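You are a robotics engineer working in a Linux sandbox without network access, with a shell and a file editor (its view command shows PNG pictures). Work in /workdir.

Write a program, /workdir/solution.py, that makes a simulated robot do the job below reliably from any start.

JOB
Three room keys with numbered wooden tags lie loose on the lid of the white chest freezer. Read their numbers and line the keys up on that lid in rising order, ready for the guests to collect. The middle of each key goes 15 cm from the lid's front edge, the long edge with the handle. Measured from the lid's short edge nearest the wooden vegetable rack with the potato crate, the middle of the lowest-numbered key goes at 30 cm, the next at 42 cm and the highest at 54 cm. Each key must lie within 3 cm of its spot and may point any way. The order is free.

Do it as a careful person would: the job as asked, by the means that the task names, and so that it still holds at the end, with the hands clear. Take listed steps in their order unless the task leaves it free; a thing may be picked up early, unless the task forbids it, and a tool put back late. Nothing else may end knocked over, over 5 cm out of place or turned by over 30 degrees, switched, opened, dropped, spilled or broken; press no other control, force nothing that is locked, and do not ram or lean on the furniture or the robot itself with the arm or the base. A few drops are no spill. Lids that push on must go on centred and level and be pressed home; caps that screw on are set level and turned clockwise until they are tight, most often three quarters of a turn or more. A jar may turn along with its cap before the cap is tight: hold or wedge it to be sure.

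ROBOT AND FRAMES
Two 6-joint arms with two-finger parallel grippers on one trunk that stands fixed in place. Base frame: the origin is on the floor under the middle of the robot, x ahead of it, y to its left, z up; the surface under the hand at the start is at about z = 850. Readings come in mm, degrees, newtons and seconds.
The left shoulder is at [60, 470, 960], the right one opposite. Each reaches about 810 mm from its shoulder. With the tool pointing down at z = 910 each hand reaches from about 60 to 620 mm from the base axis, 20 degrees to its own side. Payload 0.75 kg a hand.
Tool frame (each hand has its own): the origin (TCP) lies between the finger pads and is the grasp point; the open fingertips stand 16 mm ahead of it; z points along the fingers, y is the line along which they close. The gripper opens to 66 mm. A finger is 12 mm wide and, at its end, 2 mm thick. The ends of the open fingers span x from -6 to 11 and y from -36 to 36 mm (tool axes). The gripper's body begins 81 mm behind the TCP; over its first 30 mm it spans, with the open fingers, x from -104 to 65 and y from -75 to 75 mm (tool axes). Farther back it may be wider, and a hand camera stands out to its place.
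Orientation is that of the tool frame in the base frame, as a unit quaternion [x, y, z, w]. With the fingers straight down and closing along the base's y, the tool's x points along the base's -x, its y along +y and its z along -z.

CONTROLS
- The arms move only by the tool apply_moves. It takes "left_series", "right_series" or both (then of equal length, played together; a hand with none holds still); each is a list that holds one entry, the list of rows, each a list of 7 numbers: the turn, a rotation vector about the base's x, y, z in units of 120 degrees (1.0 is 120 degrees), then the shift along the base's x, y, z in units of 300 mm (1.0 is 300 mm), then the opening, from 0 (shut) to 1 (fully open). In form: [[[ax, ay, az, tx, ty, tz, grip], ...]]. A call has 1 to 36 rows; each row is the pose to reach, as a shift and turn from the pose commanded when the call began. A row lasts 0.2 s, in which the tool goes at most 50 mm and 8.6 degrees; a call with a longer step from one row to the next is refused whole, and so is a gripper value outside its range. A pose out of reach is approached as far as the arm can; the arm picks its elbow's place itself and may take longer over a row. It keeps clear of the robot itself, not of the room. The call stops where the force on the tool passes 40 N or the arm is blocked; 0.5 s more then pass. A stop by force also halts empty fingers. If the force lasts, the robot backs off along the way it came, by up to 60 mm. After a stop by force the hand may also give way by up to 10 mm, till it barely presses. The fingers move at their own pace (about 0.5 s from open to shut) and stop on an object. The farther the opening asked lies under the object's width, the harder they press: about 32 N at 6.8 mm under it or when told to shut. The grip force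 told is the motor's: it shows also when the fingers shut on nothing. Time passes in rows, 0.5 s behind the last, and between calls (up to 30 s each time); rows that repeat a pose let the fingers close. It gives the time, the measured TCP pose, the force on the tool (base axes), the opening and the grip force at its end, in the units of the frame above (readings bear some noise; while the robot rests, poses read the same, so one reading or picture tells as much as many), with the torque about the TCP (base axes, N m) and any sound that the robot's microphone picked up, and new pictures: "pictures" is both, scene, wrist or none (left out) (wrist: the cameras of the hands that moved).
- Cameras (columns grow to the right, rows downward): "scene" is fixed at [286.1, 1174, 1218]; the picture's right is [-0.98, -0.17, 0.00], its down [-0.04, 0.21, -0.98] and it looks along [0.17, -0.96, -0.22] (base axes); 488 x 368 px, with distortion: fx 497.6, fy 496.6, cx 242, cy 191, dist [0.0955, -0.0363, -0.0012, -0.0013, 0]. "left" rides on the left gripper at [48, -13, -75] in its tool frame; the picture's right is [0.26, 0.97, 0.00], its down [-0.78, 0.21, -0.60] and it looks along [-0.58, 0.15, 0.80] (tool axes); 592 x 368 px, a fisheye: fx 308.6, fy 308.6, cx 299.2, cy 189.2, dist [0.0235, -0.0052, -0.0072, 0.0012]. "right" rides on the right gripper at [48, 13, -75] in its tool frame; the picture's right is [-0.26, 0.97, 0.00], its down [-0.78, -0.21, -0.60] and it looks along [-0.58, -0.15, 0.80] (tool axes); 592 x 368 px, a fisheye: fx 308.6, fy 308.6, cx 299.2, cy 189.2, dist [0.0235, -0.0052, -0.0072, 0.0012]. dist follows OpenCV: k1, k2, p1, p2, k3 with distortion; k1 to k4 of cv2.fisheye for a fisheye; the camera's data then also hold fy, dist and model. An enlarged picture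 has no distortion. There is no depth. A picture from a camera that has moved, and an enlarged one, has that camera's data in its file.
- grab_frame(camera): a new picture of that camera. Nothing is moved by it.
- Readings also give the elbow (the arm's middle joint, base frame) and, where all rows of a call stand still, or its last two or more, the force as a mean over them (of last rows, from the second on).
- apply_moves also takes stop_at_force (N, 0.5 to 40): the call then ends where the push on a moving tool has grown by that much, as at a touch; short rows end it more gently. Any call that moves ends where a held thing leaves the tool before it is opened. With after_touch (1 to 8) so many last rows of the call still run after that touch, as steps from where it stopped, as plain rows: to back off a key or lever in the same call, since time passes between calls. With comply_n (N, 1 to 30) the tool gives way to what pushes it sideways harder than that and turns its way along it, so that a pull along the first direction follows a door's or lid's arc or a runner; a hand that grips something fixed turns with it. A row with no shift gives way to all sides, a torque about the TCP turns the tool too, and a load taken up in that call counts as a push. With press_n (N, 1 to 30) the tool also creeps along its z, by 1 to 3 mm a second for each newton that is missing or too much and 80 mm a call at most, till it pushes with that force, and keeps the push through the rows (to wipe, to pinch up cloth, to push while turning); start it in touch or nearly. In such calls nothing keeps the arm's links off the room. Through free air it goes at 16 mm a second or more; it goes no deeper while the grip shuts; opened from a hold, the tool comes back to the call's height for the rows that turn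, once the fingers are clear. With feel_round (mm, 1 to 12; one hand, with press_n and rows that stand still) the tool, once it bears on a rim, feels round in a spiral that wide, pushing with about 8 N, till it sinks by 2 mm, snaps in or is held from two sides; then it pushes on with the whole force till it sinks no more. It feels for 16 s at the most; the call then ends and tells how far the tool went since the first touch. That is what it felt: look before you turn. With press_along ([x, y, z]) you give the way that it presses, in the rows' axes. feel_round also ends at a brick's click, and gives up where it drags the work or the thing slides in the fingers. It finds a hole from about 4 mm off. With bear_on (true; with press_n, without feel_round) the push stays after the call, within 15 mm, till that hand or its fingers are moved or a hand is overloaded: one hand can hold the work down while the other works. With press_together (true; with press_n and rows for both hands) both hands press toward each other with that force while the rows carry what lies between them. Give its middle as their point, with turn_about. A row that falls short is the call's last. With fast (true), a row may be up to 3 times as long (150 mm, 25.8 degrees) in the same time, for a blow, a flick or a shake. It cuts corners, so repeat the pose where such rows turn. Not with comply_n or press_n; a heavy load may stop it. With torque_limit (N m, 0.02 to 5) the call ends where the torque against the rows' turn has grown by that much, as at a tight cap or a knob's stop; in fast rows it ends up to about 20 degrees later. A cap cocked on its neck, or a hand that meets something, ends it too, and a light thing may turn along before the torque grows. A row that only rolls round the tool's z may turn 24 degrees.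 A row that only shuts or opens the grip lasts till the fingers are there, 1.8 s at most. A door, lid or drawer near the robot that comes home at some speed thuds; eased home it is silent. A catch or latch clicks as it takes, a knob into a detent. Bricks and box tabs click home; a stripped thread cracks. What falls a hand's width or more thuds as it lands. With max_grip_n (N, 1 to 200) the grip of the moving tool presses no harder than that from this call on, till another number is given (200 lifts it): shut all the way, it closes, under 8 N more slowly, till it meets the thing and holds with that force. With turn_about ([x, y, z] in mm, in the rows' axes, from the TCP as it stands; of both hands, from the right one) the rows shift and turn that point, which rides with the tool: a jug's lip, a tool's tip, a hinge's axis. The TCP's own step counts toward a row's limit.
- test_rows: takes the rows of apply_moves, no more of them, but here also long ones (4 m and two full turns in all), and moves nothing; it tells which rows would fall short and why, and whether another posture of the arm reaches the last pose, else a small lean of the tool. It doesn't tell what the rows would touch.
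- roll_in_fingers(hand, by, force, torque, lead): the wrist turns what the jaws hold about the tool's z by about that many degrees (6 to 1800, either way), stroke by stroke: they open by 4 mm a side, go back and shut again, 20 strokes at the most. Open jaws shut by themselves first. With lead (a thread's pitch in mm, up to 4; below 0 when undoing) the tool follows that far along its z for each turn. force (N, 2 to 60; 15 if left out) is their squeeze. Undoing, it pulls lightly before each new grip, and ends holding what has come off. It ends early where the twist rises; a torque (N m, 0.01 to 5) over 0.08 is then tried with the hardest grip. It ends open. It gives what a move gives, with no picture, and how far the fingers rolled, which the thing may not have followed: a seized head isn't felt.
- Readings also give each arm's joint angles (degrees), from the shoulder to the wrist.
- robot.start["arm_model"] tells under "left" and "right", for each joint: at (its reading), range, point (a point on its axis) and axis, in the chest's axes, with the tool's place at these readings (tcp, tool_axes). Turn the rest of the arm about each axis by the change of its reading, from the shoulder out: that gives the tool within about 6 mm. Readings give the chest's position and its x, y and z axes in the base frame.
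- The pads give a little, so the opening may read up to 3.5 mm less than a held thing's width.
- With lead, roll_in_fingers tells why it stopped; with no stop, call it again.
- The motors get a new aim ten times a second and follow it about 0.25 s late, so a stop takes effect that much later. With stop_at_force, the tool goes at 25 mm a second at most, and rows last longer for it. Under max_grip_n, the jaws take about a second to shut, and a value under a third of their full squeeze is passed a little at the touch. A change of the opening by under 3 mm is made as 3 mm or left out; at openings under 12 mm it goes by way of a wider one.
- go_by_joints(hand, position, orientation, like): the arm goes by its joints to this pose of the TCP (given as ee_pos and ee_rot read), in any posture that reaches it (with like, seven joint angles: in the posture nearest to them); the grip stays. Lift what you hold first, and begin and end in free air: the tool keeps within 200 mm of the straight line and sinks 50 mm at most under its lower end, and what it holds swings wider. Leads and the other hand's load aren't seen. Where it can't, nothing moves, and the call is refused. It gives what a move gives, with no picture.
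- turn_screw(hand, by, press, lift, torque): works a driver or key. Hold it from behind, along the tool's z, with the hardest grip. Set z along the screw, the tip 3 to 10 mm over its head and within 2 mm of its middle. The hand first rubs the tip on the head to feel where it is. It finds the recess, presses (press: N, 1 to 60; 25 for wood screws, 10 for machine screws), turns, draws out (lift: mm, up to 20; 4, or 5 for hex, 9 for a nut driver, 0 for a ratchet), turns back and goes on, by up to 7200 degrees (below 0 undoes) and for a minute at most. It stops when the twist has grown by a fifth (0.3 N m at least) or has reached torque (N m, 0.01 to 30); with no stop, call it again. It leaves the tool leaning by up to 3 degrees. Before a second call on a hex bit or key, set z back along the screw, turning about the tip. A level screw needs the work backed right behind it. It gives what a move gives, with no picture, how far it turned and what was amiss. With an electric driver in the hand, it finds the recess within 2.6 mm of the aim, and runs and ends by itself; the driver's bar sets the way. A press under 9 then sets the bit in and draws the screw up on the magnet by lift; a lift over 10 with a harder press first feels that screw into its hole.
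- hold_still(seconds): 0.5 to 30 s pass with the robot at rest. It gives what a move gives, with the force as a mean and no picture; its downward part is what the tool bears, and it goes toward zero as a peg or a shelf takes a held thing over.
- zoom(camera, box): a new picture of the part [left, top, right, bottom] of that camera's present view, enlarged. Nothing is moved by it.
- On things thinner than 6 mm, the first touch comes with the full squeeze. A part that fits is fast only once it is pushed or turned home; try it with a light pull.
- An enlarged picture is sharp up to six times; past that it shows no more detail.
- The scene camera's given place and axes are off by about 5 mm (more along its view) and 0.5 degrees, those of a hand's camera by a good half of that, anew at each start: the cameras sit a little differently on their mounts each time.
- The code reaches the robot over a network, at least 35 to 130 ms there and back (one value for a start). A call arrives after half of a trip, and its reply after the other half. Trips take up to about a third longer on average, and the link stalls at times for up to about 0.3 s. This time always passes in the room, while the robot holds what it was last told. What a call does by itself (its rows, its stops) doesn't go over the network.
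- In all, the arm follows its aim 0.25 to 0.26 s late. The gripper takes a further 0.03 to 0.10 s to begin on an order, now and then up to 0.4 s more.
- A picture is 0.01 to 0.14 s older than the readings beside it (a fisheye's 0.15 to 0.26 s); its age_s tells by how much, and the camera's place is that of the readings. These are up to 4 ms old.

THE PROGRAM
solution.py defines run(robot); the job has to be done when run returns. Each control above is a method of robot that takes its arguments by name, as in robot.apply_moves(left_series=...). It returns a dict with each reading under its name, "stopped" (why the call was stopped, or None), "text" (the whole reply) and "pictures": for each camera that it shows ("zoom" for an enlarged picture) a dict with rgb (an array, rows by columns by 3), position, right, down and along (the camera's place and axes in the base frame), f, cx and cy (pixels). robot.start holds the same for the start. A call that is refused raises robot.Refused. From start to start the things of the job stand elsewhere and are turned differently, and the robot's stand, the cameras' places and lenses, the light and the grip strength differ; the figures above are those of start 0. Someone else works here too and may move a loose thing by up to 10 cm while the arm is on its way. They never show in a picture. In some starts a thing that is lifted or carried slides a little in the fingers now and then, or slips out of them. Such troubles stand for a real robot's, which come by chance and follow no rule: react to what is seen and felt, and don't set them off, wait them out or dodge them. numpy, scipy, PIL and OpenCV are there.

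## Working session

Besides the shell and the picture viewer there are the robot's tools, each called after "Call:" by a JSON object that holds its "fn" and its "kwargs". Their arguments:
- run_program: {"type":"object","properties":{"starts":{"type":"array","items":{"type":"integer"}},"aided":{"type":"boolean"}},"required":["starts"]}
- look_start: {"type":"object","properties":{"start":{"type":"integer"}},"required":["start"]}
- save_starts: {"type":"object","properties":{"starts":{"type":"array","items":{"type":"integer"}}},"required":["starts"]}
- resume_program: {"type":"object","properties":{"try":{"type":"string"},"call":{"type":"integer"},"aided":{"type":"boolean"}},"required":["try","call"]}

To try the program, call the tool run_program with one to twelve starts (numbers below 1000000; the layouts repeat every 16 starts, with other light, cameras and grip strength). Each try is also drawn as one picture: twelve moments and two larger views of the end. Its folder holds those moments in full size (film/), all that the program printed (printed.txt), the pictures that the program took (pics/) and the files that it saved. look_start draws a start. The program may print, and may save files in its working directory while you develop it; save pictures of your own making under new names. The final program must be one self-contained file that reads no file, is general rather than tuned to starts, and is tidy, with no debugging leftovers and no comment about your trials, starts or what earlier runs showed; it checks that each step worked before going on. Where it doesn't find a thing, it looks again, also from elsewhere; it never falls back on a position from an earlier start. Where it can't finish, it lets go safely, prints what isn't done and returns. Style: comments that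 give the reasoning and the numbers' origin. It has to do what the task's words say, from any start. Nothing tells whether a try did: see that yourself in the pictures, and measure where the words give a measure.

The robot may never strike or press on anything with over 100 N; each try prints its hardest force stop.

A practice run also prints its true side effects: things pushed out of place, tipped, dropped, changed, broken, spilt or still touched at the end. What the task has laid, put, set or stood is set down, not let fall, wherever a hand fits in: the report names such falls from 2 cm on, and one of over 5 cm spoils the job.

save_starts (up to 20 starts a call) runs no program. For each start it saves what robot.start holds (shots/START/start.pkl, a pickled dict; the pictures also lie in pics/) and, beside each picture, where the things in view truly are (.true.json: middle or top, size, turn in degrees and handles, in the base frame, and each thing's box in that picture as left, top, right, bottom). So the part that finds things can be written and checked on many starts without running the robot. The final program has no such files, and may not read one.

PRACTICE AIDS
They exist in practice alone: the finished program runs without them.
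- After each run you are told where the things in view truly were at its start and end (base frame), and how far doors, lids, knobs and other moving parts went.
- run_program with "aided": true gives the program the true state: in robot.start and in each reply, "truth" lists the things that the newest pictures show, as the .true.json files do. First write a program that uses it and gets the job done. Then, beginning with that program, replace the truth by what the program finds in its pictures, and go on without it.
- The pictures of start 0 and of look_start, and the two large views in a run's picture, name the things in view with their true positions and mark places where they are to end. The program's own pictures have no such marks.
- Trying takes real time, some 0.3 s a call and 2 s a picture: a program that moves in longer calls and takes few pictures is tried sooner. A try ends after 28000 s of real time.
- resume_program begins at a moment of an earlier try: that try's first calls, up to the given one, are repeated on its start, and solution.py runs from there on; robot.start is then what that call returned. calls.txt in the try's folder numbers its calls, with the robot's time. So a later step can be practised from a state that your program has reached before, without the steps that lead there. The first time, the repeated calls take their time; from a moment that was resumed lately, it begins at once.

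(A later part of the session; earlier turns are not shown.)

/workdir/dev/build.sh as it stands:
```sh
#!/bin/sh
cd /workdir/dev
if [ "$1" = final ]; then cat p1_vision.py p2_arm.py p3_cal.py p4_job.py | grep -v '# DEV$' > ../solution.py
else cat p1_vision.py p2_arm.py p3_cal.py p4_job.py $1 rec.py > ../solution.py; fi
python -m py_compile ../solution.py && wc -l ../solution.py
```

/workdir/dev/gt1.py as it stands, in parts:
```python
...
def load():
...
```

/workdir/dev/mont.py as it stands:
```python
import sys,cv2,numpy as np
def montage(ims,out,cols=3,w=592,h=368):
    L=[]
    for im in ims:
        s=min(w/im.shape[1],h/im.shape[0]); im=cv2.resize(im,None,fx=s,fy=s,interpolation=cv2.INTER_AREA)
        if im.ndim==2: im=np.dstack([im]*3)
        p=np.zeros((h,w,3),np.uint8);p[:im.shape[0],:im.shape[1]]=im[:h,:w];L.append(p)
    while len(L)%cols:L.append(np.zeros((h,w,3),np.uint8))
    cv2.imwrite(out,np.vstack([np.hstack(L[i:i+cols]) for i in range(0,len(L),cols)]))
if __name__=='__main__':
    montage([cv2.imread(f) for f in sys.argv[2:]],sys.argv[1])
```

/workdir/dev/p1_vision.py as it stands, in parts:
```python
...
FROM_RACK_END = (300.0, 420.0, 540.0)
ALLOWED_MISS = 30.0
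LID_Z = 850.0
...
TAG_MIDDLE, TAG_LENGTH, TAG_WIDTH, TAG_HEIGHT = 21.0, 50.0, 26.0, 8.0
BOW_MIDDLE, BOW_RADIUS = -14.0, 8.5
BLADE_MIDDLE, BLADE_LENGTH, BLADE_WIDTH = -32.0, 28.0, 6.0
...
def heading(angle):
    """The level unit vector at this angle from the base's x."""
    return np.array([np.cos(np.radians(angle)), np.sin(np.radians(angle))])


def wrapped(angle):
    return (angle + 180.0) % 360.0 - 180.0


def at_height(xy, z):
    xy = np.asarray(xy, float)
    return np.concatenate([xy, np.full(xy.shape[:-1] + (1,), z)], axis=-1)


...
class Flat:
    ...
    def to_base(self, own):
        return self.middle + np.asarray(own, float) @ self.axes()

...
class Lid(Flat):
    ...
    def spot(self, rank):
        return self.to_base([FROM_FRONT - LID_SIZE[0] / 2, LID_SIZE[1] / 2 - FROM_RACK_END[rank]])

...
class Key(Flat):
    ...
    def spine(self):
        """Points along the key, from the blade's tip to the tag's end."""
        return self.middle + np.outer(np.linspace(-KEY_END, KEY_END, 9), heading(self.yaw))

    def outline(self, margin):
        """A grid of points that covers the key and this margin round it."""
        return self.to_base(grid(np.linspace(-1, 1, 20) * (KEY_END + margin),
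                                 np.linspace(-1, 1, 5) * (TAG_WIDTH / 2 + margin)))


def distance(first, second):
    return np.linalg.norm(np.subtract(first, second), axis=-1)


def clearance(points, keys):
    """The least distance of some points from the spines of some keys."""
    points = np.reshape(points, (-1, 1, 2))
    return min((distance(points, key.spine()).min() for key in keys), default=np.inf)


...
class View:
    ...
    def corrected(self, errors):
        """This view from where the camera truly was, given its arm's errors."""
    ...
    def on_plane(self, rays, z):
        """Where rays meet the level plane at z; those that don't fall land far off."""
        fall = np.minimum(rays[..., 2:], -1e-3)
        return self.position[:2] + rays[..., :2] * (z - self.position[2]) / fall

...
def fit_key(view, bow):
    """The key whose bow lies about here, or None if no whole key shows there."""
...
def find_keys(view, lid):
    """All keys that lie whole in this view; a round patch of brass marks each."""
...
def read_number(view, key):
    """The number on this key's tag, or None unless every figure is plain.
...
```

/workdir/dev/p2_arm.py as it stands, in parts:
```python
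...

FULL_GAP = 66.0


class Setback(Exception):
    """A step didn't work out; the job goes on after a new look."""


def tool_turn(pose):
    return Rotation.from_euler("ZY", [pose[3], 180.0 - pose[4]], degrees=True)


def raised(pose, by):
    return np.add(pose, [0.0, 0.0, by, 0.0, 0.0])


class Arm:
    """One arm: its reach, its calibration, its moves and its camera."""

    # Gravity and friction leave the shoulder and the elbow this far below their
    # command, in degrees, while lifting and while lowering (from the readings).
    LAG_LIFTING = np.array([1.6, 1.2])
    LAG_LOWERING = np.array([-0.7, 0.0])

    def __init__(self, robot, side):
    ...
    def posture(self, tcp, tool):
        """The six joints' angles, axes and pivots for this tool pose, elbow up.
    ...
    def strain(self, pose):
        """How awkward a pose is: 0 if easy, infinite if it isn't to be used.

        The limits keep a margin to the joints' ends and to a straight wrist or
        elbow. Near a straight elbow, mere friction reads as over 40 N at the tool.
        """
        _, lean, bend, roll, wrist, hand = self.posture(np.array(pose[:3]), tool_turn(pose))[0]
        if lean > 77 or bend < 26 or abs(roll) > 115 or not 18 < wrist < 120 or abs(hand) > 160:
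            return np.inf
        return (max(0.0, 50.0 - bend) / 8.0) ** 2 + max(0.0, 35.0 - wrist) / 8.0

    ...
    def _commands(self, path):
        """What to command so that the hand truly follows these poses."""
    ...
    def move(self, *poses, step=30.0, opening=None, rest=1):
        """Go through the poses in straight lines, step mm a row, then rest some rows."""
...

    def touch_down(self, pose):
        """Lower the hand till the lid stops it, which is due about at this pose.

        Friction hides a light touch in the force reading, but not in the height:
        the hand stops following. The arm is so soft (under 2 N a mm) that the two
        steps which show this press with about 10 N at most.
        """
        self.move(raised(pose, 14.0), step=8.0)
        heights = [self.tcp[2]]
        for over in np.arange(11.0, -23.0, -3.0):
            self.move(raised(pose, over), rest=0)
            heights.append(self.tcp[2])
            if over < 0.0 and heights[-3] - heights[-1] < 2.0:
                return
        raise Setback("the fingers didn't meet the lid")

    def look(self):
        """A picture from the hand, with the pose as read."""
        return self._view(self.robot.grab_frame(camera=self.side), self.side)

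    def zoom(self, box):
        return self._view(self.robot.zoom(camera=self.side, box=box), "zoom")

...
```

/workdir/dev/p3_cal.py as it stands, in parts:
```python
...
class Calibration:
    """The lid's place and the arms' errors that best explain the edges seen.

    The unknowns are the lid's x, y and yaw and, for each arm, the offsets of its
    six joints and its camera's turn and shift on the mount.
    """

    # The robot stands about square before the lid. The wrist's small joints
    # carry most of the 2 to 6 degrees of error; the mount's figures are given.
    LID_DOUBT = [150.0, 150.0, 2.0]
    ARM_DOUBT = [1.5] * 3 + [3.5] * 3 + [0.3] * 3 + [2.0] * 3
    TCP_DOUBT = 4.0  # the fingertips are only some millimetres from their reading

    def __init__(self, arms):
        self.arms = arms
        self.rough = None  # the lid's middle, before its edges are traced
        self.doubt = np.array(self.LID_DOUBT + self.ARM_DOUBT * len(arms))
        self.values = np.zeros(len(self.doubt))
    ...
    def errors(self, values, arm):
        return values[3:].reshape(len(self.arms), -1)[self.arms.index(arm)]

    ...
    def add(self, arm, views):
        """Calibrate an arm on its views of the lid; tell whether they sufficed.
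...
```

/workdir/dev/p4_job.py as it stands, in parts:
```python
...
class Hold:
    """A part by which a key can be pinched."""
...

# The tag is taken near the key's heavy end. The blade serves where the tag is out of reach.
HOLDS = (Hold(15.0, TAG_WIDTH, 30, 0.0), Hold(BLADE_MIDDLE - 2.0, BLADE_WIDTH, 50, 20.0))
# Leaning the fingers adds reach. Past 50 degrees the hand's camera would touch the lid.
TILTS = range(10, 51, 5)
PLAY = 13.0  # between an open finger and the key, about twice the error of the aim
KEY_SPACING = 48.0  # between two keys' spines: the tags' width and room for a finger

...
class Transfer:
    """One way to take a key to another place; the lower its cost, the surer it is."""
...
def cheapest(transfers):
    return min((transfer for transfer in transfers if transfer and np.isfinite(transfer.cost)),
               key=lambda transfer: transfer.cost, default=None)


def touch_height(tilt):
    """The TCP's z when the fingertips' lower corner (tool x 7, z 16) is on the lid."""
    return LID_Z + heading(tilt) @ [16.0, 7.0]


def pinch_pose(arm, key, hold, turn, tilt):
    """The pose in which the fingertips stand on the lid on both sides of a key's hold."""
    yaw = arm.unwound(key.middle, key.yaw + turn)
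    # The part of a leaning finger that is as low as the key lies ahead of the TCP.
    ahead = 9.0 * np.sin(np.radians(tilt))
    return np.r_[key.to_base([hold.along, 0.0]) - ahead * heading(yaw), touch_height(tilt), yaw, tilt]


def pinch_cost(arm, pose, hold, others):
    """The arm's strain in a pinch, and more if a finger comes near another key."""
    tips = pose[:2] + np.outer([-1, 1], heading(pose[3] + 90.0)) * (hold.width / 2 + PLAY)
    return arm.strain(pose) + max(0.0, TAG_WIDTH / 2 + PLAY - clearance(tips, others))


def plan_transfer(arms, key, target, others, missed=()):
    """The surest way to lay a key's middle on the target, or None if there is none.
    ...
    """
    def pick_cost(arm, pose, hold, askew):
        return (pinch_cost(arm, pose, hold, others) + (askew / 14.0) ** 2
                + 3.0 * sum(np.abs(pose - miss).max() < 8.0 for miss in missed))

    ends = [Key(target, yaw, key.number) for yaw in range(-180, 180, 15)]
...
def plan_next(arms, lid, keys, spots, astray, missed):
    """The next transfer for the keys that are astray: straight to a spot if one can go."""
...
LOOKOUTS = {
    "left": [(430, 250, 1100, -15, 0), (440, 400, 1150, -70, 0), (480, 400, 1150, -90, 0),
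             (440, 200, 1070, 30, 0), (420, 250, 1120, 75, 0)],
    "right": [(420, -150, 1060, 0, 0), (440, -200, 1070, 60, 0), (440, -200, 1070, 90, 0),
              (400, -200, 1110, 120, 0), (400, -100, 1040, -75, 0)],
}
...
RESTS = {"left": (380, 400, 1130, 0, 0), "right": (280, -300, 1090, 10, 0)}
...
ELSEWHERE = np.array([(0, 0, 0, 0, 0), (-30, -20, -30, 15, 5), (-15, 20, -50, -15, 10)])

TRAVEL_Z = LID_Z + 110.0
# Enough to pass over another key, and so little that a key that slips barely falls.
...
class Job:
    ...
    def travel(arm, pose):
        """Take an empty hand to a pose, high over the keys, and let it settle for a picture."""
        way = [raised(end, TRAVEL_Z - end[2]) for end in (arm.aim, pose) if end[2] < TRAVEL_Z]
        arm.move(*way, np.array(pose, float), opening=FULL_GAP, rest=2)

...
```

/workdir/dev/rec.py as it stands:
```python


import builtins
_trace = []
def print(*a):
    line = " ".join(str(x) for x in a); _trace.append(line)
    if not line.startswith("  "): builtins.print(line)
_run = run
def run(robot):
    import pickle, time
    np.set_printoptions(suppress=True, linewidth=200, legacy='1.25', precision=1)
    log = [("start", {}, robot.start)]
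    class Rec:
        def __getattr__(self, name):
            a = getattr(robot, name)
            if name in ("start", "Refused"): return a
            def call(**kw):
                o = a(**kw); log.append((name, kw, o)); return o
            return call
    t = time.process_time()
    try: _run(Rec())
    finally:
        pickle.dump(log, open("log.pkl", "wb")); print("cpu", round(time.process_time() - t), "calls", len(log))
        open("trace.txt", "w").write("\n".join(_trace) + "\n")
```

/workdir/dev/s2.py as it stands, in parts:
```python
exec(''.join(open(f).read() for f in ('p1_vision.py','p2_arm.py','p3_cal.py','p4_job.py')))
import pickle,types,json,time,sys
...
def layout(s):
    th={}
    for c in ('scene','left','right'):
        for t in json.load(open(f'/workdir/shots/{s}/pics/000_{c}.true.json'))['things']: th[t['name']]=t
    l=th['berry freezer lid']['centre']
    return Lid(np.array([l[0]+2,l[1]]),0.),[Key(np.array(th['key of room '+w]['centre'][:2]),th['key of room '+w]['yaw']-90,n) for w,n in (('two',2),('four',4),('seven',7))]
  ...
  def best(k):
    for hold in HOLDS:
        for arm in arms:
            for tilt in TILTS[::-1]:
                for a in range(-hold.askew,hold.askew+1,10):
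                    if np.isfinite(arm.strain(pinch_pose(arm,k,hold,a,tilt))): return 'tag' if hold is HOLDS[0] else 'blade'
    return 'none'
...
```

```bash
cd /workdir/runs/009_start10 && ls pics | grep png | tr '\n' ' '; ls film; python - <<'EOF'
import pickle,sys,cv2
sys.path.insert(0,'/workdir/dev')
from mont import montage
log=pickle.load(open('log.pkl','rb'))
ims=[]
for n,kw,o in log:
    if n in('grab_frame','zoom') and 125<o.get('time',130)<152 or n in('grab_frame','zoom') and 'time' not in o:
        for p in o['pictures'].values(): ims.append(p['rgb'][...,::-1].copy())
print(len(ims))
montage(ims[-14:-5] if len(ims)>12 else ims,'/workdir/dev/m.png',3,520,340)
EOF
```

```text
000_left.png 000_right.png 000_scene.png 003_left.png 006_left.png 008_left.png 011_left.png 013_left.png 017_right.png 020_right.png 022_right.png 024_right.png 028_right.png 032_left.png 033_zoom.png 034_zoom.png 037_left.png 038_zoom.png 040_left.png 041_zoom.png 067_left.png 069_left.png 070_zoom.png 071_zoom.png 074_left.png 075_zoom.png 079_right.png 080_zoom.png 105_left.png 106_zoom.png 120_left.png 121_zoom.png 122_zoom.png 123_zoom.png 125_left.png 126_zoom.png 149_left.png 150_zoom.png 151_zoom.png 152_zoom.png 00_0s.png
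01_16s.png
02_30s.png
03_57s.png
04_67s.png
05_79s.png
06_93s.png
07_107s.png
08_121s.png
09_146s.png
10_164s.png
11_178s.png
37
```

```bash
cd /workdir/runs/009_start10/pics && python /workdir/dev/mont.py /workdir/dev/m.png 069_left.png 071_zoom.png 105_left.png 106_zoom.png 125_left.png ../film/09_146s.png
```

```text
(no output)
```

View /workdir/dev/m.png

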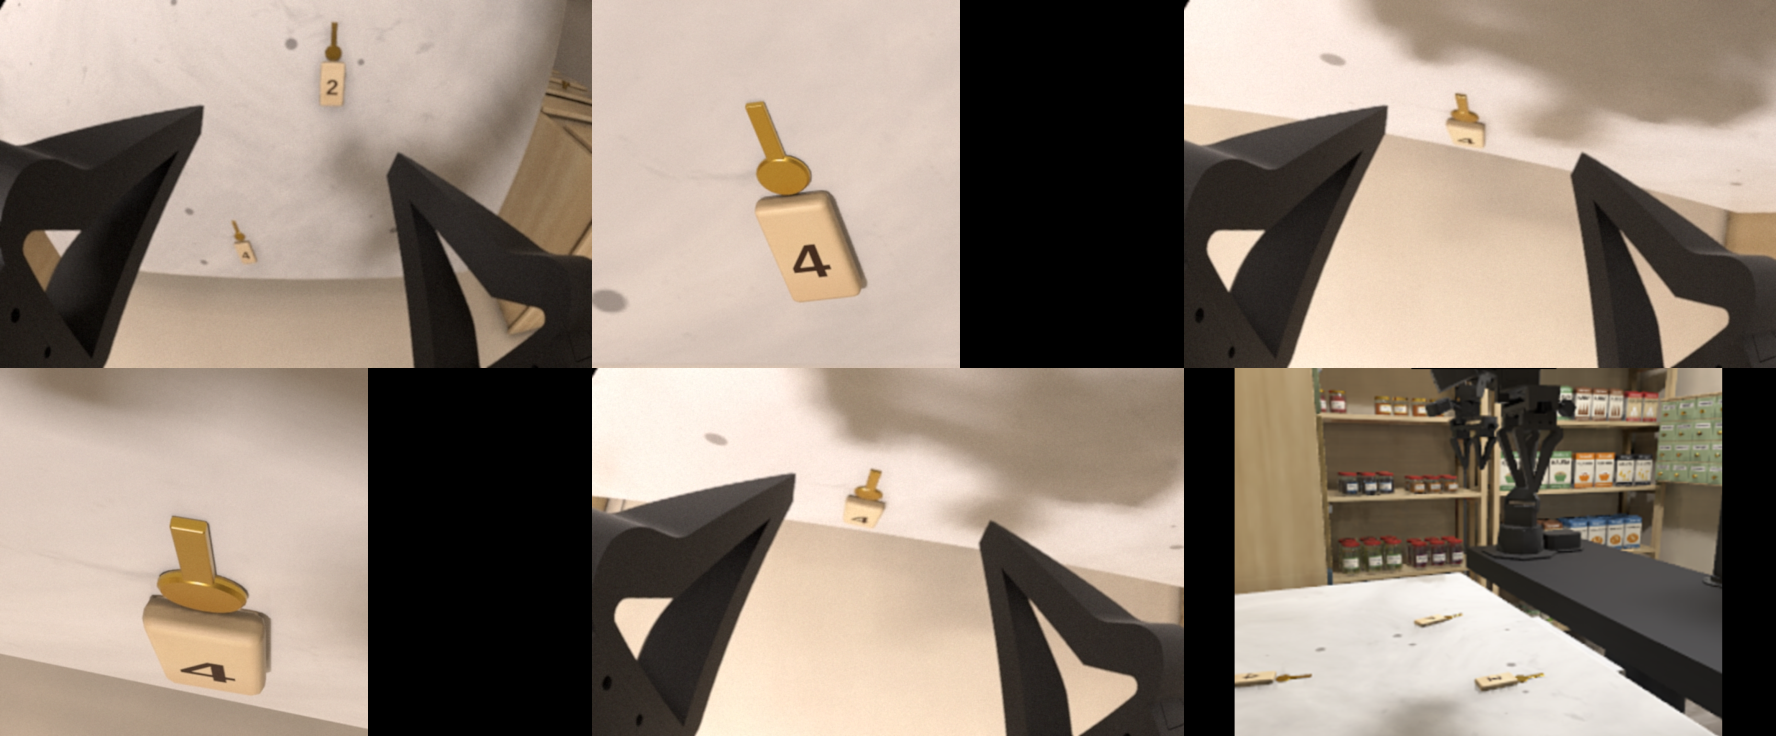

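```bash
cd /workdir/dev && python - <<'EOF'
s=open('p2_arm.py').read()
s=s.replace('''    """A step didn't work out; the job goes on after a new look."""
''','''    """A step didn't work out; the job goes on after a new look."""


class Impasse(Exception):
    """Looking and trying again haven't helped, so the job can't be finished."""
''')
a=s.index("    def touch_down");b=s.index("    def look(self)")
s=s[:a]+'''    def travel(self, pose):
        """Take the empty hand to a pose, high over the keys, and let it settle for a picture."""
        pose = np.array(pose, float)
        way = [raised(end, TRAVEL_Z - end[2]) for end in (self.aim, pose) if end[2] < TRAVEL_Z]
        for _ in range(3):
            self.move(*way, pose, opening=FULL_GAP, rest=2)
            miss = np.abs(self.pose() - pose)
            if np.all(miss < [8.0, 8.0, 16.0, 3.0, 4.0]):  # what the joints' friction explains
                return
            # After a stop, the command may lie elsewhere than reckoned; the hand shows where.
            print("> resync", miss)  # DEV
            self.aim, way = self.pose(), []
            self.sent = next(self._commands([self.aim]))
        raise Setback(f"the {self.side} hand didn't get to its place")

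    def touch_down(self, pose):
        """Lower the hand till the lid stops it, which is due about at this pose.

        Friction hides a light touch in the force reading, but not in the height:
        the hand stops following. The arm is so soft (under 2 N a mm) that the two
        steps of 3 mm which show this press with only about 10 N.
        """
        self.move(raised(pose, 15.0), step=8.0)
        heights = []
        for over in np.arange(12.0, -25.0, -3.0):
            self.move(raised(pose, over), rest=0)
            heights.append(self.pose()[2] - pose[2])
            if len(heights) > 2 and heights[-3] - heights[-1] < 2.0 and heights[-1] < 15.0:
                return
        raise Setback("the fingers didn't meet the lid")

    def release(self):
        """Open the fingers by a little, so as not to push a neighbour, and lift them clear."""
        self.move(opening=min(FULL_GAP, self.gap + 2 * PLAY), rest=2)
        self.move(raised(self.aim, 45.0), step=10.0, rest=0)

    def let_go(self):
        """After a setback near the lid, set down whatever is held and free the fingers."""
        if self.opening == 0.0 and self.gap > 1.5:
            with contextlib.suppress(Setback):
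                self.touch_down(raised(self.aim, touch_height(self.aim[4]) - self.aim[2]))
        if self.opening < FULL_GAP:
            self.release()

'''+s[b:]
s=s.replace('''FULL_GAP = 66.0
''','''FULL_GAP = 66.0
PLAY = 13.0  # between an open finger and the key: over twice the error of the aim
TRAVEL_Z = LID_Z + 110.0
''')
s=s.replace('''    return np.add(pose, [0.0, 0.0, by, 0.0, 0.0])
''','''    return np.add(pose, [0.0, 0.0, by, 0.0, 0.0])


def touch_height(tilt):
    """The TCP's z when the fingertips' lower corner (tool x 7, z 16) is on the lid."""
    return LID_Z + heading(tilt) @ [16.0, 7.0]
''')
open('p2_arm.py','w').write(s)

s=open('p3_cal.py').read()
s=s.replace("LID_DOUBT = [150.0, 150.0, 2.0]","LID_DOUBT = [150.0, 150.0, 4.0]")
open('p3_cal.py','w').write(s)

s=open('p4_job.py').read()
s=s.replace('''PLAY = 13.0  # between an open finger and the key, about twice the error of the aim
''','')
a=s.index("def touch_height");b=s.index("def pinch_pose")
s=s[:a]+s[b:]
s=s.replace('''# The tag is taken near the key's heavy end. The blade serves where the tag is out of reach.
HOLDS = (Hold(15.0, TAG_WIDTH, 30, 0.0), Hold(BLADE_MIDDLE - 2.0, BLADE_WIDTH, 50, 20.0))
''','''# The tag is taken toward the key's heavy end. Where it is out of reach, the blade
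# serves, and at the very limit the blade's tip.
HOLDS = (Hold(17.0, TAG_WIDTH, 30, 0.0), Hold(-29.0, BLADE_WIDTH, 50, 10.0),
         Hold(-39.0, BLADE_WIDTH, 60, 20.0))
''')
a=s.index("TRAVEL_Z = LID_Z")
s=s[:a]+'''# Some 5 mm of the lift only take the press off the lid. The rest passes over
# another key, and is so little that a key that slips comes to no harm.
CARRY_LIFT = 25.0
# Half of the allowed miss is left for the error of the measuring.
CLOSE_ENOUGH = ALLOWED_MISS / 2
ROUNDS = 15  # two do the job; the others are for setbacks


def examine(arm, view, found):
    """A key of this view as an enlarged picture shows it, with its number; None if it is no key."""
    pixels = view.pixels(at_height(found.outline(14.0), LID_Z + found.rise)).reshape(-1, 2)
    size = np.array(view.light.shape[::-1])
    side = min(np.ptp(pixels, axis=0).max(), size.min())
    corner = np.clip((pixels.min(axis=0) + pixels.max(axis=0) - side) / 2, 0, size - side)
    enlarged = arm.zoom([int(edge) for edge in (*corner, *(corner + side))]).corrected(arm.errors)
    bow = at_height(found.to_base([BOW_MIDDLE, 0.0]), LID_Z + found.rise + TAG_HEIGHT / 2)
    key = fit_key(enlarged, view.on_plane(bow - view.position, LID_Z + TAG_HEIGHT / 2))
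    if key:
        key.number = read_number(enlarged, key)
    print("  examine", found, found.info, "->", key, key and key.info)  # DEV
    return key


class Job:
    """The state of the job, and its steps."""

    def __init__(self, robot):
        self.arms = [Arm(robot, side) for side in LOOKOUTS]
        self.busy = list(self.arms)  # the arms that aren't at their rests
        self.calibration = Calibration(self.arms)
        self.calibration_tours = list(itertools.product(ELSEWHERE, self.arms))
        self.calibrated = []
        self.lid = None
        self.keys = []  # as last seen or laid
        self.missed = []  # pinch poses that didn't get their key
        self.setbacks = 0

    def use(self, arm):
        """Give the room over the lid to this arm; with None, both go to rest."""
        if self.busy != [arm]:
            for other in self.busy:
                other.travel(RESTS[other.side])
            self.busy = [arm] if arm else []

    def calibrate(self):
        """Find the lid and each arm's errors. An arm with which that fails stays unused."""
        while self.calibration_tours:
            shift, arm = self.calibration_tours.pop(0)
            if arm in self.calibrated:
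                continue
            self.use(arm)
            views = []
            for pose in LOOKOUTS[arm.side]:
                arm.travel(pose + shift)
                views.append(arm.look())
            if self.calibration.add(arm, views):
                self.calibrated.append(arm)
                self.lid = self.calibration.lid(self.calibration.values)
        if not self.calibrated:
            raise Impasse("the lid wasn't found")

    def survey(self):
        """Find and read the three keys afresh, looking from one place after another."""
        keys = {}
        # A setback may have come from a bad view, so the next survey begins elsewhere.
        for shift, arm in itertools.product(np.roll(ELSEWHERE, -self.setbacks, axis=0), self.calibrated):
            self.use(arm)
            for pose in LOOKOUTS[arm.side]:
                arm.travel(pose + shift)
                view = arm.look().corrected(arm.errors)
                for found in find_keys(view, self.lid):
                    if clearance(found.middle, keys.values()) > TAG_WIDTH / 2:
                        key = examine(arm, view, found)
                        if key and key.number is not None:
                            keys[key.number] = key
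                    if len(keys) == len(FROM_RACK_END):
                        self.keys = list(keys.values())
                        return
        raise Impasse(f"only the keys {sorted(keys)} were found and read")

    def spots(self):
        numbers = sorted(key.number for key in self.keys)
        return {number: self.lid.spot(rank) for rank, number in enumerate(numbers)}

    def astray(self):
        spots = self.spots()
        return [key for key in self.keys if distance(key.middle, spots[key.number]) > CLOSE_ENOUGH]

    def close_in(self, transfer, others):
        """Hover by the key and plan anew from a close look, till the plan holds.

        The key may have been moved meanwhile. Also, what is left of the arm's
        error is the same for the camera and the fingers here, so it cancels.
        """
        arm, number = transfer.arm, transfer.key.number
        for _ in range(3):
            # A steep look judges distance best. So the hand leans little, and stands
            # back by the reach that it loses, which also brings the key into view.
            hover = raised(transfer.pick, 50.0)
            hover[:2] -= (5.0 + 2.0 * hover[4]) * heading(hover[3])
            hover[4] = min(hover[4], 20.0)
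            arm.travel(hover)
            view = arm.look().corrected(arm.errors)
            key = min(find_keys(view, self.lid), default=None,
                      key=lambda found: distance(found.middle, transfer.key.middle))
            key = key and examine(arm, view, key)
            if key and key.number is None and distance(key.middle, transfer.key.middle) < 20.0:
                key.number = number
            if not key or key.number != number:
                self.missed.append(transfer.pick)
                raise Setback(f"key {number} isn't where it was seen")
            before = transfer
            transfer = plan_transfer([arm], key, transfer.laid.middle, others, self.missed)
            if not transfer:
                self.missed.append(before.pick)
                raise Setback(f"key {number} lies out of the {arm.side} arm's reach")
            if np.abs(transfer.pick - before.pick).max() < 16.0:
                break
        return transfer

    def carry_out(self, transfer):
        """Take a key to its place, checking at each stage that it is still in the fingers."""
        def check_grip(trouble):
            # The pads give by up to 3.5 mm; a key held askew reads wider.
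            if not -4.5 < arm.gap - transfer.hold.width < 14.0:
                raise Setback(f"key {transfer.key.number} {trouble}")

        arm = transfer.arm
        others = [key for key in self.keys if key is not transfer.key]
        self.use(arm)
        transfer = self.close_in(transfer, others)
        print("> key", transfer.key.number, arm.side, "hold", transfer.hold.along, "cost", round(transfer.cost, 1), "askew", round(wrapped(transfer.pick[3] - transfer.key.yaw)), transfer.pick.round(0), transfer.place.round(0))  # DEV
        try:
            arm.move(raised(transfer.pick, 32.0), step=15.0, opening=transfer.hold.width + 2 * PLAY)
            arm.touch_down(transfer.pick)
            arm.move(opening=0.0, rest=2)
            check_grip("wasn't caught")
            arm.move(raised(arm.aim, CARRY_LIFT), step=8.0, rest=0)
            check_grip("slipped as it was lifted")
            arm.move(raised(transfer.place, arm.aim[2] - transfer.place[2]), step=18.0)
            check_grip("slipped on the way")
            arm.touch_down(transfer.place)
            check_grip("slipped as it was lowered")
        except Setback:
            self.missed.append(transfer.pick)
            raise
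        arm.release()
        self.keys = others + [transfer.laid]

    def line_up(self):
        """Move the keys just surveyed until each should be on its spot."""
        for done in range(2 * len(self.keys)):  # a key needs one detour at most
            transfer = plan_next(self.calibrated, self.lid, self.keys, self.spots(),
                                 self.astray(), self.missed)
            if transfer:
                self.carry_out(transfer)
            elif done:
                return
            else:
                raise Impasse("no arm can take the remaining keys to their spots")

    def work(self):
        """Go on until a fresh look shows every key on its spot."""
        for _ in range(ROUNDS):
            try:
                for arm in self.busy:
                    arm.let_go()
                self.calibrate()
                self.survey()
                print("> survey", [(k.number, k.middle.round(0).tolist(), round(k.yaw), round(distance(k.middle, self.spots()[k.number]))) for k in self.keys], "lid", self.lid.middle.round(0))  # DEV
                if not self.astray():
                    return
                self.line_up()
            except Setback as setback:
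                self.setbacks += 1
                print(f"Looking again: {setback}.")
        raise Impasse("there were too many setbacks")

    def withdraw(self):
        """Empty the hands and take them clear of the lid."""
        for arm in self.busy:
            for _ in range(3):
                with contextlib.suppress(Setback):
                    arm.let_go()
                    arm.travel(RESTS[arm.side])
                    break


def run(robot):
    job = Job(robot)
    try:
        job.work()
        print(f"Done: the keys {sorted(job.spots())} lie on their spots.")
    except Impasse as impasse:
        left = sorted(key.number for key in job.astray()) if job.keys else "all three"
        print(f"Not done: {impasse}. Keys not laid on their spots: {left or 'unknown'}.")
    finally:
        job.withdraw()
'''
open('p4_job.py','w').write(s)
EOF
./build.sh; cat > s3.py <<'EOF'
from s2 import *
for arm in arms:
    for sh in ELSEWHERE:
        P=[np.array(RESTS[arm.side],float)]+[p+sh for p in LOOKOUTS[arm.side]]+[np.array(RESTS[arm.side],float)]
        print(arm.side,sh,[round(max(arm.strain(q) for q in np.linspace(a,b,12)),1) for a,b in zip(P,P[1:])])
        print('    ',[arm.posture(p[:3],tool_turn(p))[0][[2,4,5]] for p in P])
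rng=np.random.default_rng(1);bad=0;n=0;t=time.time()
for s in range(16):
  for rep in range(4):
    lid,keys=layout(s)
    if rep:
        k=keys[rep-1];k.middle=k.middle+rng.uniform(60,95)*heading(rng.uniform(-90,90) if s%2 else rng.uniform(0,360));k.yaw+=rng.uniform(-25,25)
    spots={k.number:lid.spot(i) for i,k in enumerate(keys)};out=[]
    for i in range(6):
        astray=[k for k in keys if distance(k.middle,spots[k.number])>15]
        if not astray:break
        T=plan_next(arms,lid,keys,spots,astray,[])
        if not T: out.append('NONE');break
        h=raised(T.pick,50.);h[:2]-=(5+2*h[4])*heading(h[3]);h[4]=min(h[4],20)
        bend=lambda p:T.arm.posture(p[:3],tool_turn(p))[0][2]
        b=[bend(raised(h,960-h[2])),bend(h),bend(raised(T.pick,32)),bend(T.pick),bend(raised(T.place,93))]
        if min(b)<33 or T.hold.along<0 or i>2: out.append(f"{i}:{T.key.number}{T.arm.side[0]} h{T.hold.along} {T.pick} bends {np.array(b)}")
        keys=[k for k in keys if k is not T.key]+[T.laid]
    if out:print(s,rep,' | '.join(out))
print(time.time()-t)
EOF
python s3.py
```

```text
1089 ../solution.py
left [0 0 0 0 0] [0.0, 0.0, 3.4, 3.4, 0.4, 0.1]
     [array([ 71., 103., -12.]), array([ 50., 103., -16.]), array([ 50., 110.,  60.]), array([ 35., 115.,  81.]), array([ 45., 101., -65.]), array([  47.,  106., -106.]), array([ 71., 103., -12.])]
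left [-30 -20 -30  15   5] [0.0, 0.0, 0.0, 0.0, 0.0, 0.0]
     [array([ 71., 103., -12.]), array([ 66.,  90., -37.]), array([69., 97., 42.]), array([ 57., 101.,  63.]), array([ 57.,  93., -87.]), array([  57.,  102., -127.]), array([ 71., 103., -12.])]
left [-15  20 -50 -15  10] [0.0, 0.0, 0.0, 0.0, 0.0, 0.0]
     [array([ 71., 103., -12.]), array([78., 78.,  1.]), array([71., 96., 81.]), array([ 56., 103., 101.]), array([ 71.,  80., -54.]), array([ 67.,  94., -94.]), array([ 71., 103., -12.])]
right [0 0 0 0 0] [1.2, 1.2, 0.4, 0.4, 2.7, 2.7]
     [array([89., 95., 28.]), array([ 41., 101.,  42.]), array([ 45., 101., -25.]), array([ 45., 101., -55.]), array([ 46., 106., -82.]), array([ 37., 101., 122.]), array([89., 95., 28.])]
right [-30 -20 -30  15   5] [0.0, 0.0, 0.0, 0.0, 0.0, 0.0]
     [array([89., 95., 28.]), array([66., 84., 28.]), array([ 68.,  86., -41.]), array([ 66.,  88., -72.]), array([ 65.,  97., -98.]), array([ 56.,  91., 110.]), array([89., 95., 28.])]
right [-15  20 -50 -15  10] [0.0, 0.0, 0.0, 0.0, 4.4, 4.4]
     [array([89., 95., 28.]), array([58., 84., 64.]), array([68., 76., -7.]), array([ 66.,  79., -40.]), array([ 64.,  89., -67.]), array([ 33., 104., 141.]), array([89., 95., 28.])]
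2 0 1:7r h17.0 [445. -59. 867.  10.  40.] bends [73. 78. 77. 78. 32.]
2 2 1:7r h17.0 [445. -59. 867.  10.  40.] bends [73. 78. 77. 78. 32.]
2 3 1:7r h17.0 [ 440. -151.  867.  172.   30.] bends [ 0.  0. 34. 37. 29.]
3 3 1:7l h17.0 [535.  22. 867.   1.  40.] bends [31. 39. 37. 39. 72.]
4 0 2:7r h17.0 [674. -96. 866.  20.  50.] bends [33. 41. 38. 39. 47.]
4 1 2:7r h17.0 [674. -96. 866.  20.  50.] bends [33. 41. 38. 39. 47.]
4 2 1:7r h17.0 [674. -96. 866.  20.  50.] bends [33. 41. 38. 39. 47.] | 2:4l h17.0 [644. 125. 866.   8.  50.] bends [31. 39. 40. 41. 89.]
4 3 2:7r h-29.0 [627. -33. 866.  27.  50.] bends [35. 42. 40. 41. 42.]
5 1 2:2l h-29.0 [672.  63. 866. -22.  50.] bends [ 20.  31.  27.  29. 116.]
6 1 2:2l h17.0 [722. 154. 866. -17.  50.] bends [ 24.  33.  29.  31. 102.]
6 3 2:7r h-29.0 [ 694. -158.  866.   17.   45.] bends [36. 43. 38. 40. 58.]
7 2 2:4l h17.0 [688. 212. 866.  15.  50.] bends [31. 39. 40. 41. 89.]
9 3 2:7r h17.0 [660. -82. 866.  11.  50.] bends [28. 36. 34. 36. 47.]
11 0 0:7r h17.0 [ 435. -137.  867.   10.   25.] bends [86. 90. 85. 87. 33.]
11 1 2:7r h17.0 [ 435. -137.  867.   10.   25.] bends [86. 90. 85. 87. 33.]
11 2 0:7r h17.0 [ 435. -137.  867.   10.   25.] bends [86. 90. 85. 87. 33.]
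11 3 0:7r h17.0 [ 506. -130.  867.   -5.   25.] bends [64. 69. 63. 66. 33.]
13 1 2:2l h-29.0 [671. 111. 866. -17.  50.] bends [ 38.  45.  42.  44. 116.]
14 2 1:7r h17.0 [ 523. -104.  866.    0.   50.] bends [68. 73. 74. 75. 31.]
14 3 2:7r h17.0 [ 539. -195.  867.   25.   30.] bends [81. 86. 79. 81. 28.]
15 1 2:2l h-29.0 [684. 127. 866. -14.  50.] bends [ 35.  42.  40.  41. 101.]
15 2 2:4l h-29.0 [746. 204. 866. -11.  50.] bends [20. 31. 26. 29. 78.]
55.454914569854736
```

```bash
cd /workdir/dev && python - <<'EOF'
s=open('p2_arm.py').read()
s=s.replace("TRAVEL_Z = LID_Z + 110.0\n","HOVER = 50.0  # from the lid up to the tips of an empty hand; a key is 8 mm high\n")
s=s.replace('''        way = [raised(end, TRAVEL_Z - end[2]) for end in (self.aim, pose) if end[2] < TRAVEL_Z]
''','''        way = [over_lid(self.aim, HOVER)] if self.aim[2] < over_lid(self.aim, HOVER)[2] else []
''')
a=s.index("def touch_height");b=s.index("class Arm:")
s=s[:a]+'''def over_lid(pose, height):
    """This pose with the fingertips' lower corner (tool x 7, z 16) so high over the lid."""
    return np.r_[pose[:2], LID_Z + height + heading(pose[4]) @ [16.0, 7.0], pose[3:]]


'''+s[b:]
s=s.replace("self.touch_down(raised(self.aim, touch_height(self.aim[4]) - self.aim[2]))","self.touch_down(over_lid(self.aim, 0.0))")
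s=s.replace("self.move(raised(self.aim, 45.0), step=10.0, rest=0)","self.move(over_lid(self.aim, HOVER), step=10.0, rest=0)")
s=s.replace("bend < 26","bend < 22")
open('p2_arm.py','w').write(s)
s=open('p4_job.py').read()
s=s.replace('''    return np.r_[key.to_base([hold.along, 0.0]) - ahead * heading(yaw), touch_height(tilt), yaw, tilt]
''','''    return over_lid(np.r_[key.to_base([hold.along, 0.0]) - ahead * heading(yaw), 0.0, yaw, tilt], 0.0)


def hover_pose(pinch):
    """From where the hand takes a close look before this pinch.

    A steep look judges distance best. So the hand leans little, and stands back
    by the reach that it loses that way, which also brings the key into view.
    """
    yaw, tilt = pinch[3:]
    return over_lid(np.r_[pinch[:2] - (5.0 + 2.0 * tilt) * heading(yaw), 0.0, yaw, min(tilt, 20.0)], HOVER)
''')
s=s.replace('''    return arm.strain(pose) + max(0.0, TAG_WIDTH / 2 + PLAY - clearance(tips, others))''','''    crowding = max(0.0, TAG_WIDTH / 2 + PLAY - clearance(tips, others))
    return crowding + max(arm.strain(pose), arm.strain(over_lid(pose, HOVER)))''')
s=s.replace('''    def pick_cost(arm, pose, hold, askew):
''','''    def pick_cost(arm, pose, hold, askew):
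        if np.isinf(arm.strain(hover_pose(pose))):
            return np.inf
''')
a=s.index("            # A steep look judges");b=s.index("            view = arm.look().corrected(arm.errors)\n            key = min")
s=s[:a]+"            arm.travel(hover_pose(transfer.pick))\n"+s[b:]
s=s.replace("(480, 400, 1150, -90, 0)","(470, 400, 1150, -90, 0)").replace("(400, -100, 1040, -75, 0)","(400, -115, 1040, -75, 0)")
open('p4_job.py','w').write(s)
EOF
cat > scen.py <<'EOF'


import zlib
KINDS = ["swap", "adjacent", "cross", "far", "random", "across"]
def run(robot):
    rng = np.random.default_rng(zlib.crc32(robot.start["pictures"]["scene"]["rgb"].tobytes()))
    kind = KINDS[rng.integers(len(KINDS))]
    job = Job(robot); job.calibrate(); job.survey()
    def put(number, xy, yaw, holds=HOLDS[:1], space=44):
        for _ in range(3):
            key = [k for k in job.keys if k.number == number][0]
            others = [k for k in job.keys if k is not key]
            laid = Key(np.array(xy, float), yaw, number)
            if clearance(laid.spine(), others) < space: return False
            def plan(arms, key, target, others, missed=()):
                T = []
                for arm, hold, flip, tilt, a in itertools.product(arms, holds, (0, 180), TILTS, (-30, -20, -10, 0, 10, 20, 30)):
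                    p, q = pinch_pose(arm, key, hold, flip + a, tilt), pinch_pose(arm, laid, hold, flip, tilt)
                    c = arm.strain(raised(q, 50))
                    if np.isfinite(c): T.append(Transfer(c + arm.strain(raised(p, 40)) + arm.strain(hover_pose(p)) + arm.strain((p + q) / 2) + tilt / 10 + abs(a) / 7, arm, hold, key, p, laid, q))
                return cheapest(T)
            t = plan(job.arms, key, None, others)
            if not t: return False
            keep = globals()["plan_transfer"]; globals()["plan_transfer"] = plan
            try: job.carry_out(t); return True
            except Setback as e:
                print("setup:", e); t.arm.let_go(); job.survey()
            finally: globals()["plan_transfer"] = keep
    S = job.spots(); lid = job.lid
    global _quiet; _quiet = True
    if kind == "swap":
        for _ in range(2):
            for n, m in ((4, 2), (2, 4)):
                if distance([k for k in job.keys if k.number == n][0].middle, S[m]) > 40: put(n, S[m] + rng.uniform(-20, 20, 2), rng.uniform(-30, 30))
    elif kind == "adjacent":
        for _ in range(30):
            a, b = rng.permutation(job.keys)[:2]
            if put(a.number, b.to_base([rng.uniform(-30, 30), rng.choice([-1, 1]) * rng.uniform(31, 38)]), b.yaw + rng.uniform(-10, 10), space=29): break
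    elif kind == "cross":
        for k in list(job.keys):
            for _ in range(20):
                if put(k.number, k.middle + rng.uniform(-80, 60, 2), k.yaw + rng.choice([-1, 1]) * rng.uniform(45, 180)): break
    elif kind == "far":
        for n, (sy, lo, hi) in ((4, (470, -22, -10)), (2, (470, -38, -29)), (7, (-470, 22, 33))):
            b = rng.uniform(lo, hi); yaw = b + rng.uniform(-25, 25)
            for r in (775, 765, 755, 745, 735):
                if put(n, np.array([60, sy]) + r * heading(b), yaw, HOLDS[1:2]): break
    elif kind == "random":
        for k in list(job.keys):
            for _ in range(30):
                if put(k.number, lid.to_base(rng.uniform([-205, -370], [130, 330])), rng.uniform(-60, 60)): break
    elif kind == "across":
        put(7, lid.to_base([-160, -130]), 0) and put(7, lid.to_base([-170, 280]), 10)
        put(2, [400, -40], -15) and put(2, lid.to_base([0, -330]), -15)
    _quiet = False
    print("SCENARIO", kind); job.missed = []
    try: job.work(); print("Done")
    except Impasse as e: print("NOT DONE", e)
    job.withdraw()
EOF
sed -i 's/^_trace = \[\]/_trace = []; _quiet = False/; s/if not line.startswith("  "): builtins/if not line.startswith("  ") and not (_quiet and line.startswith("> key")): builtins/' rec.py
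./build.sh scen.py
```

```text
1156 ../solution.py
```

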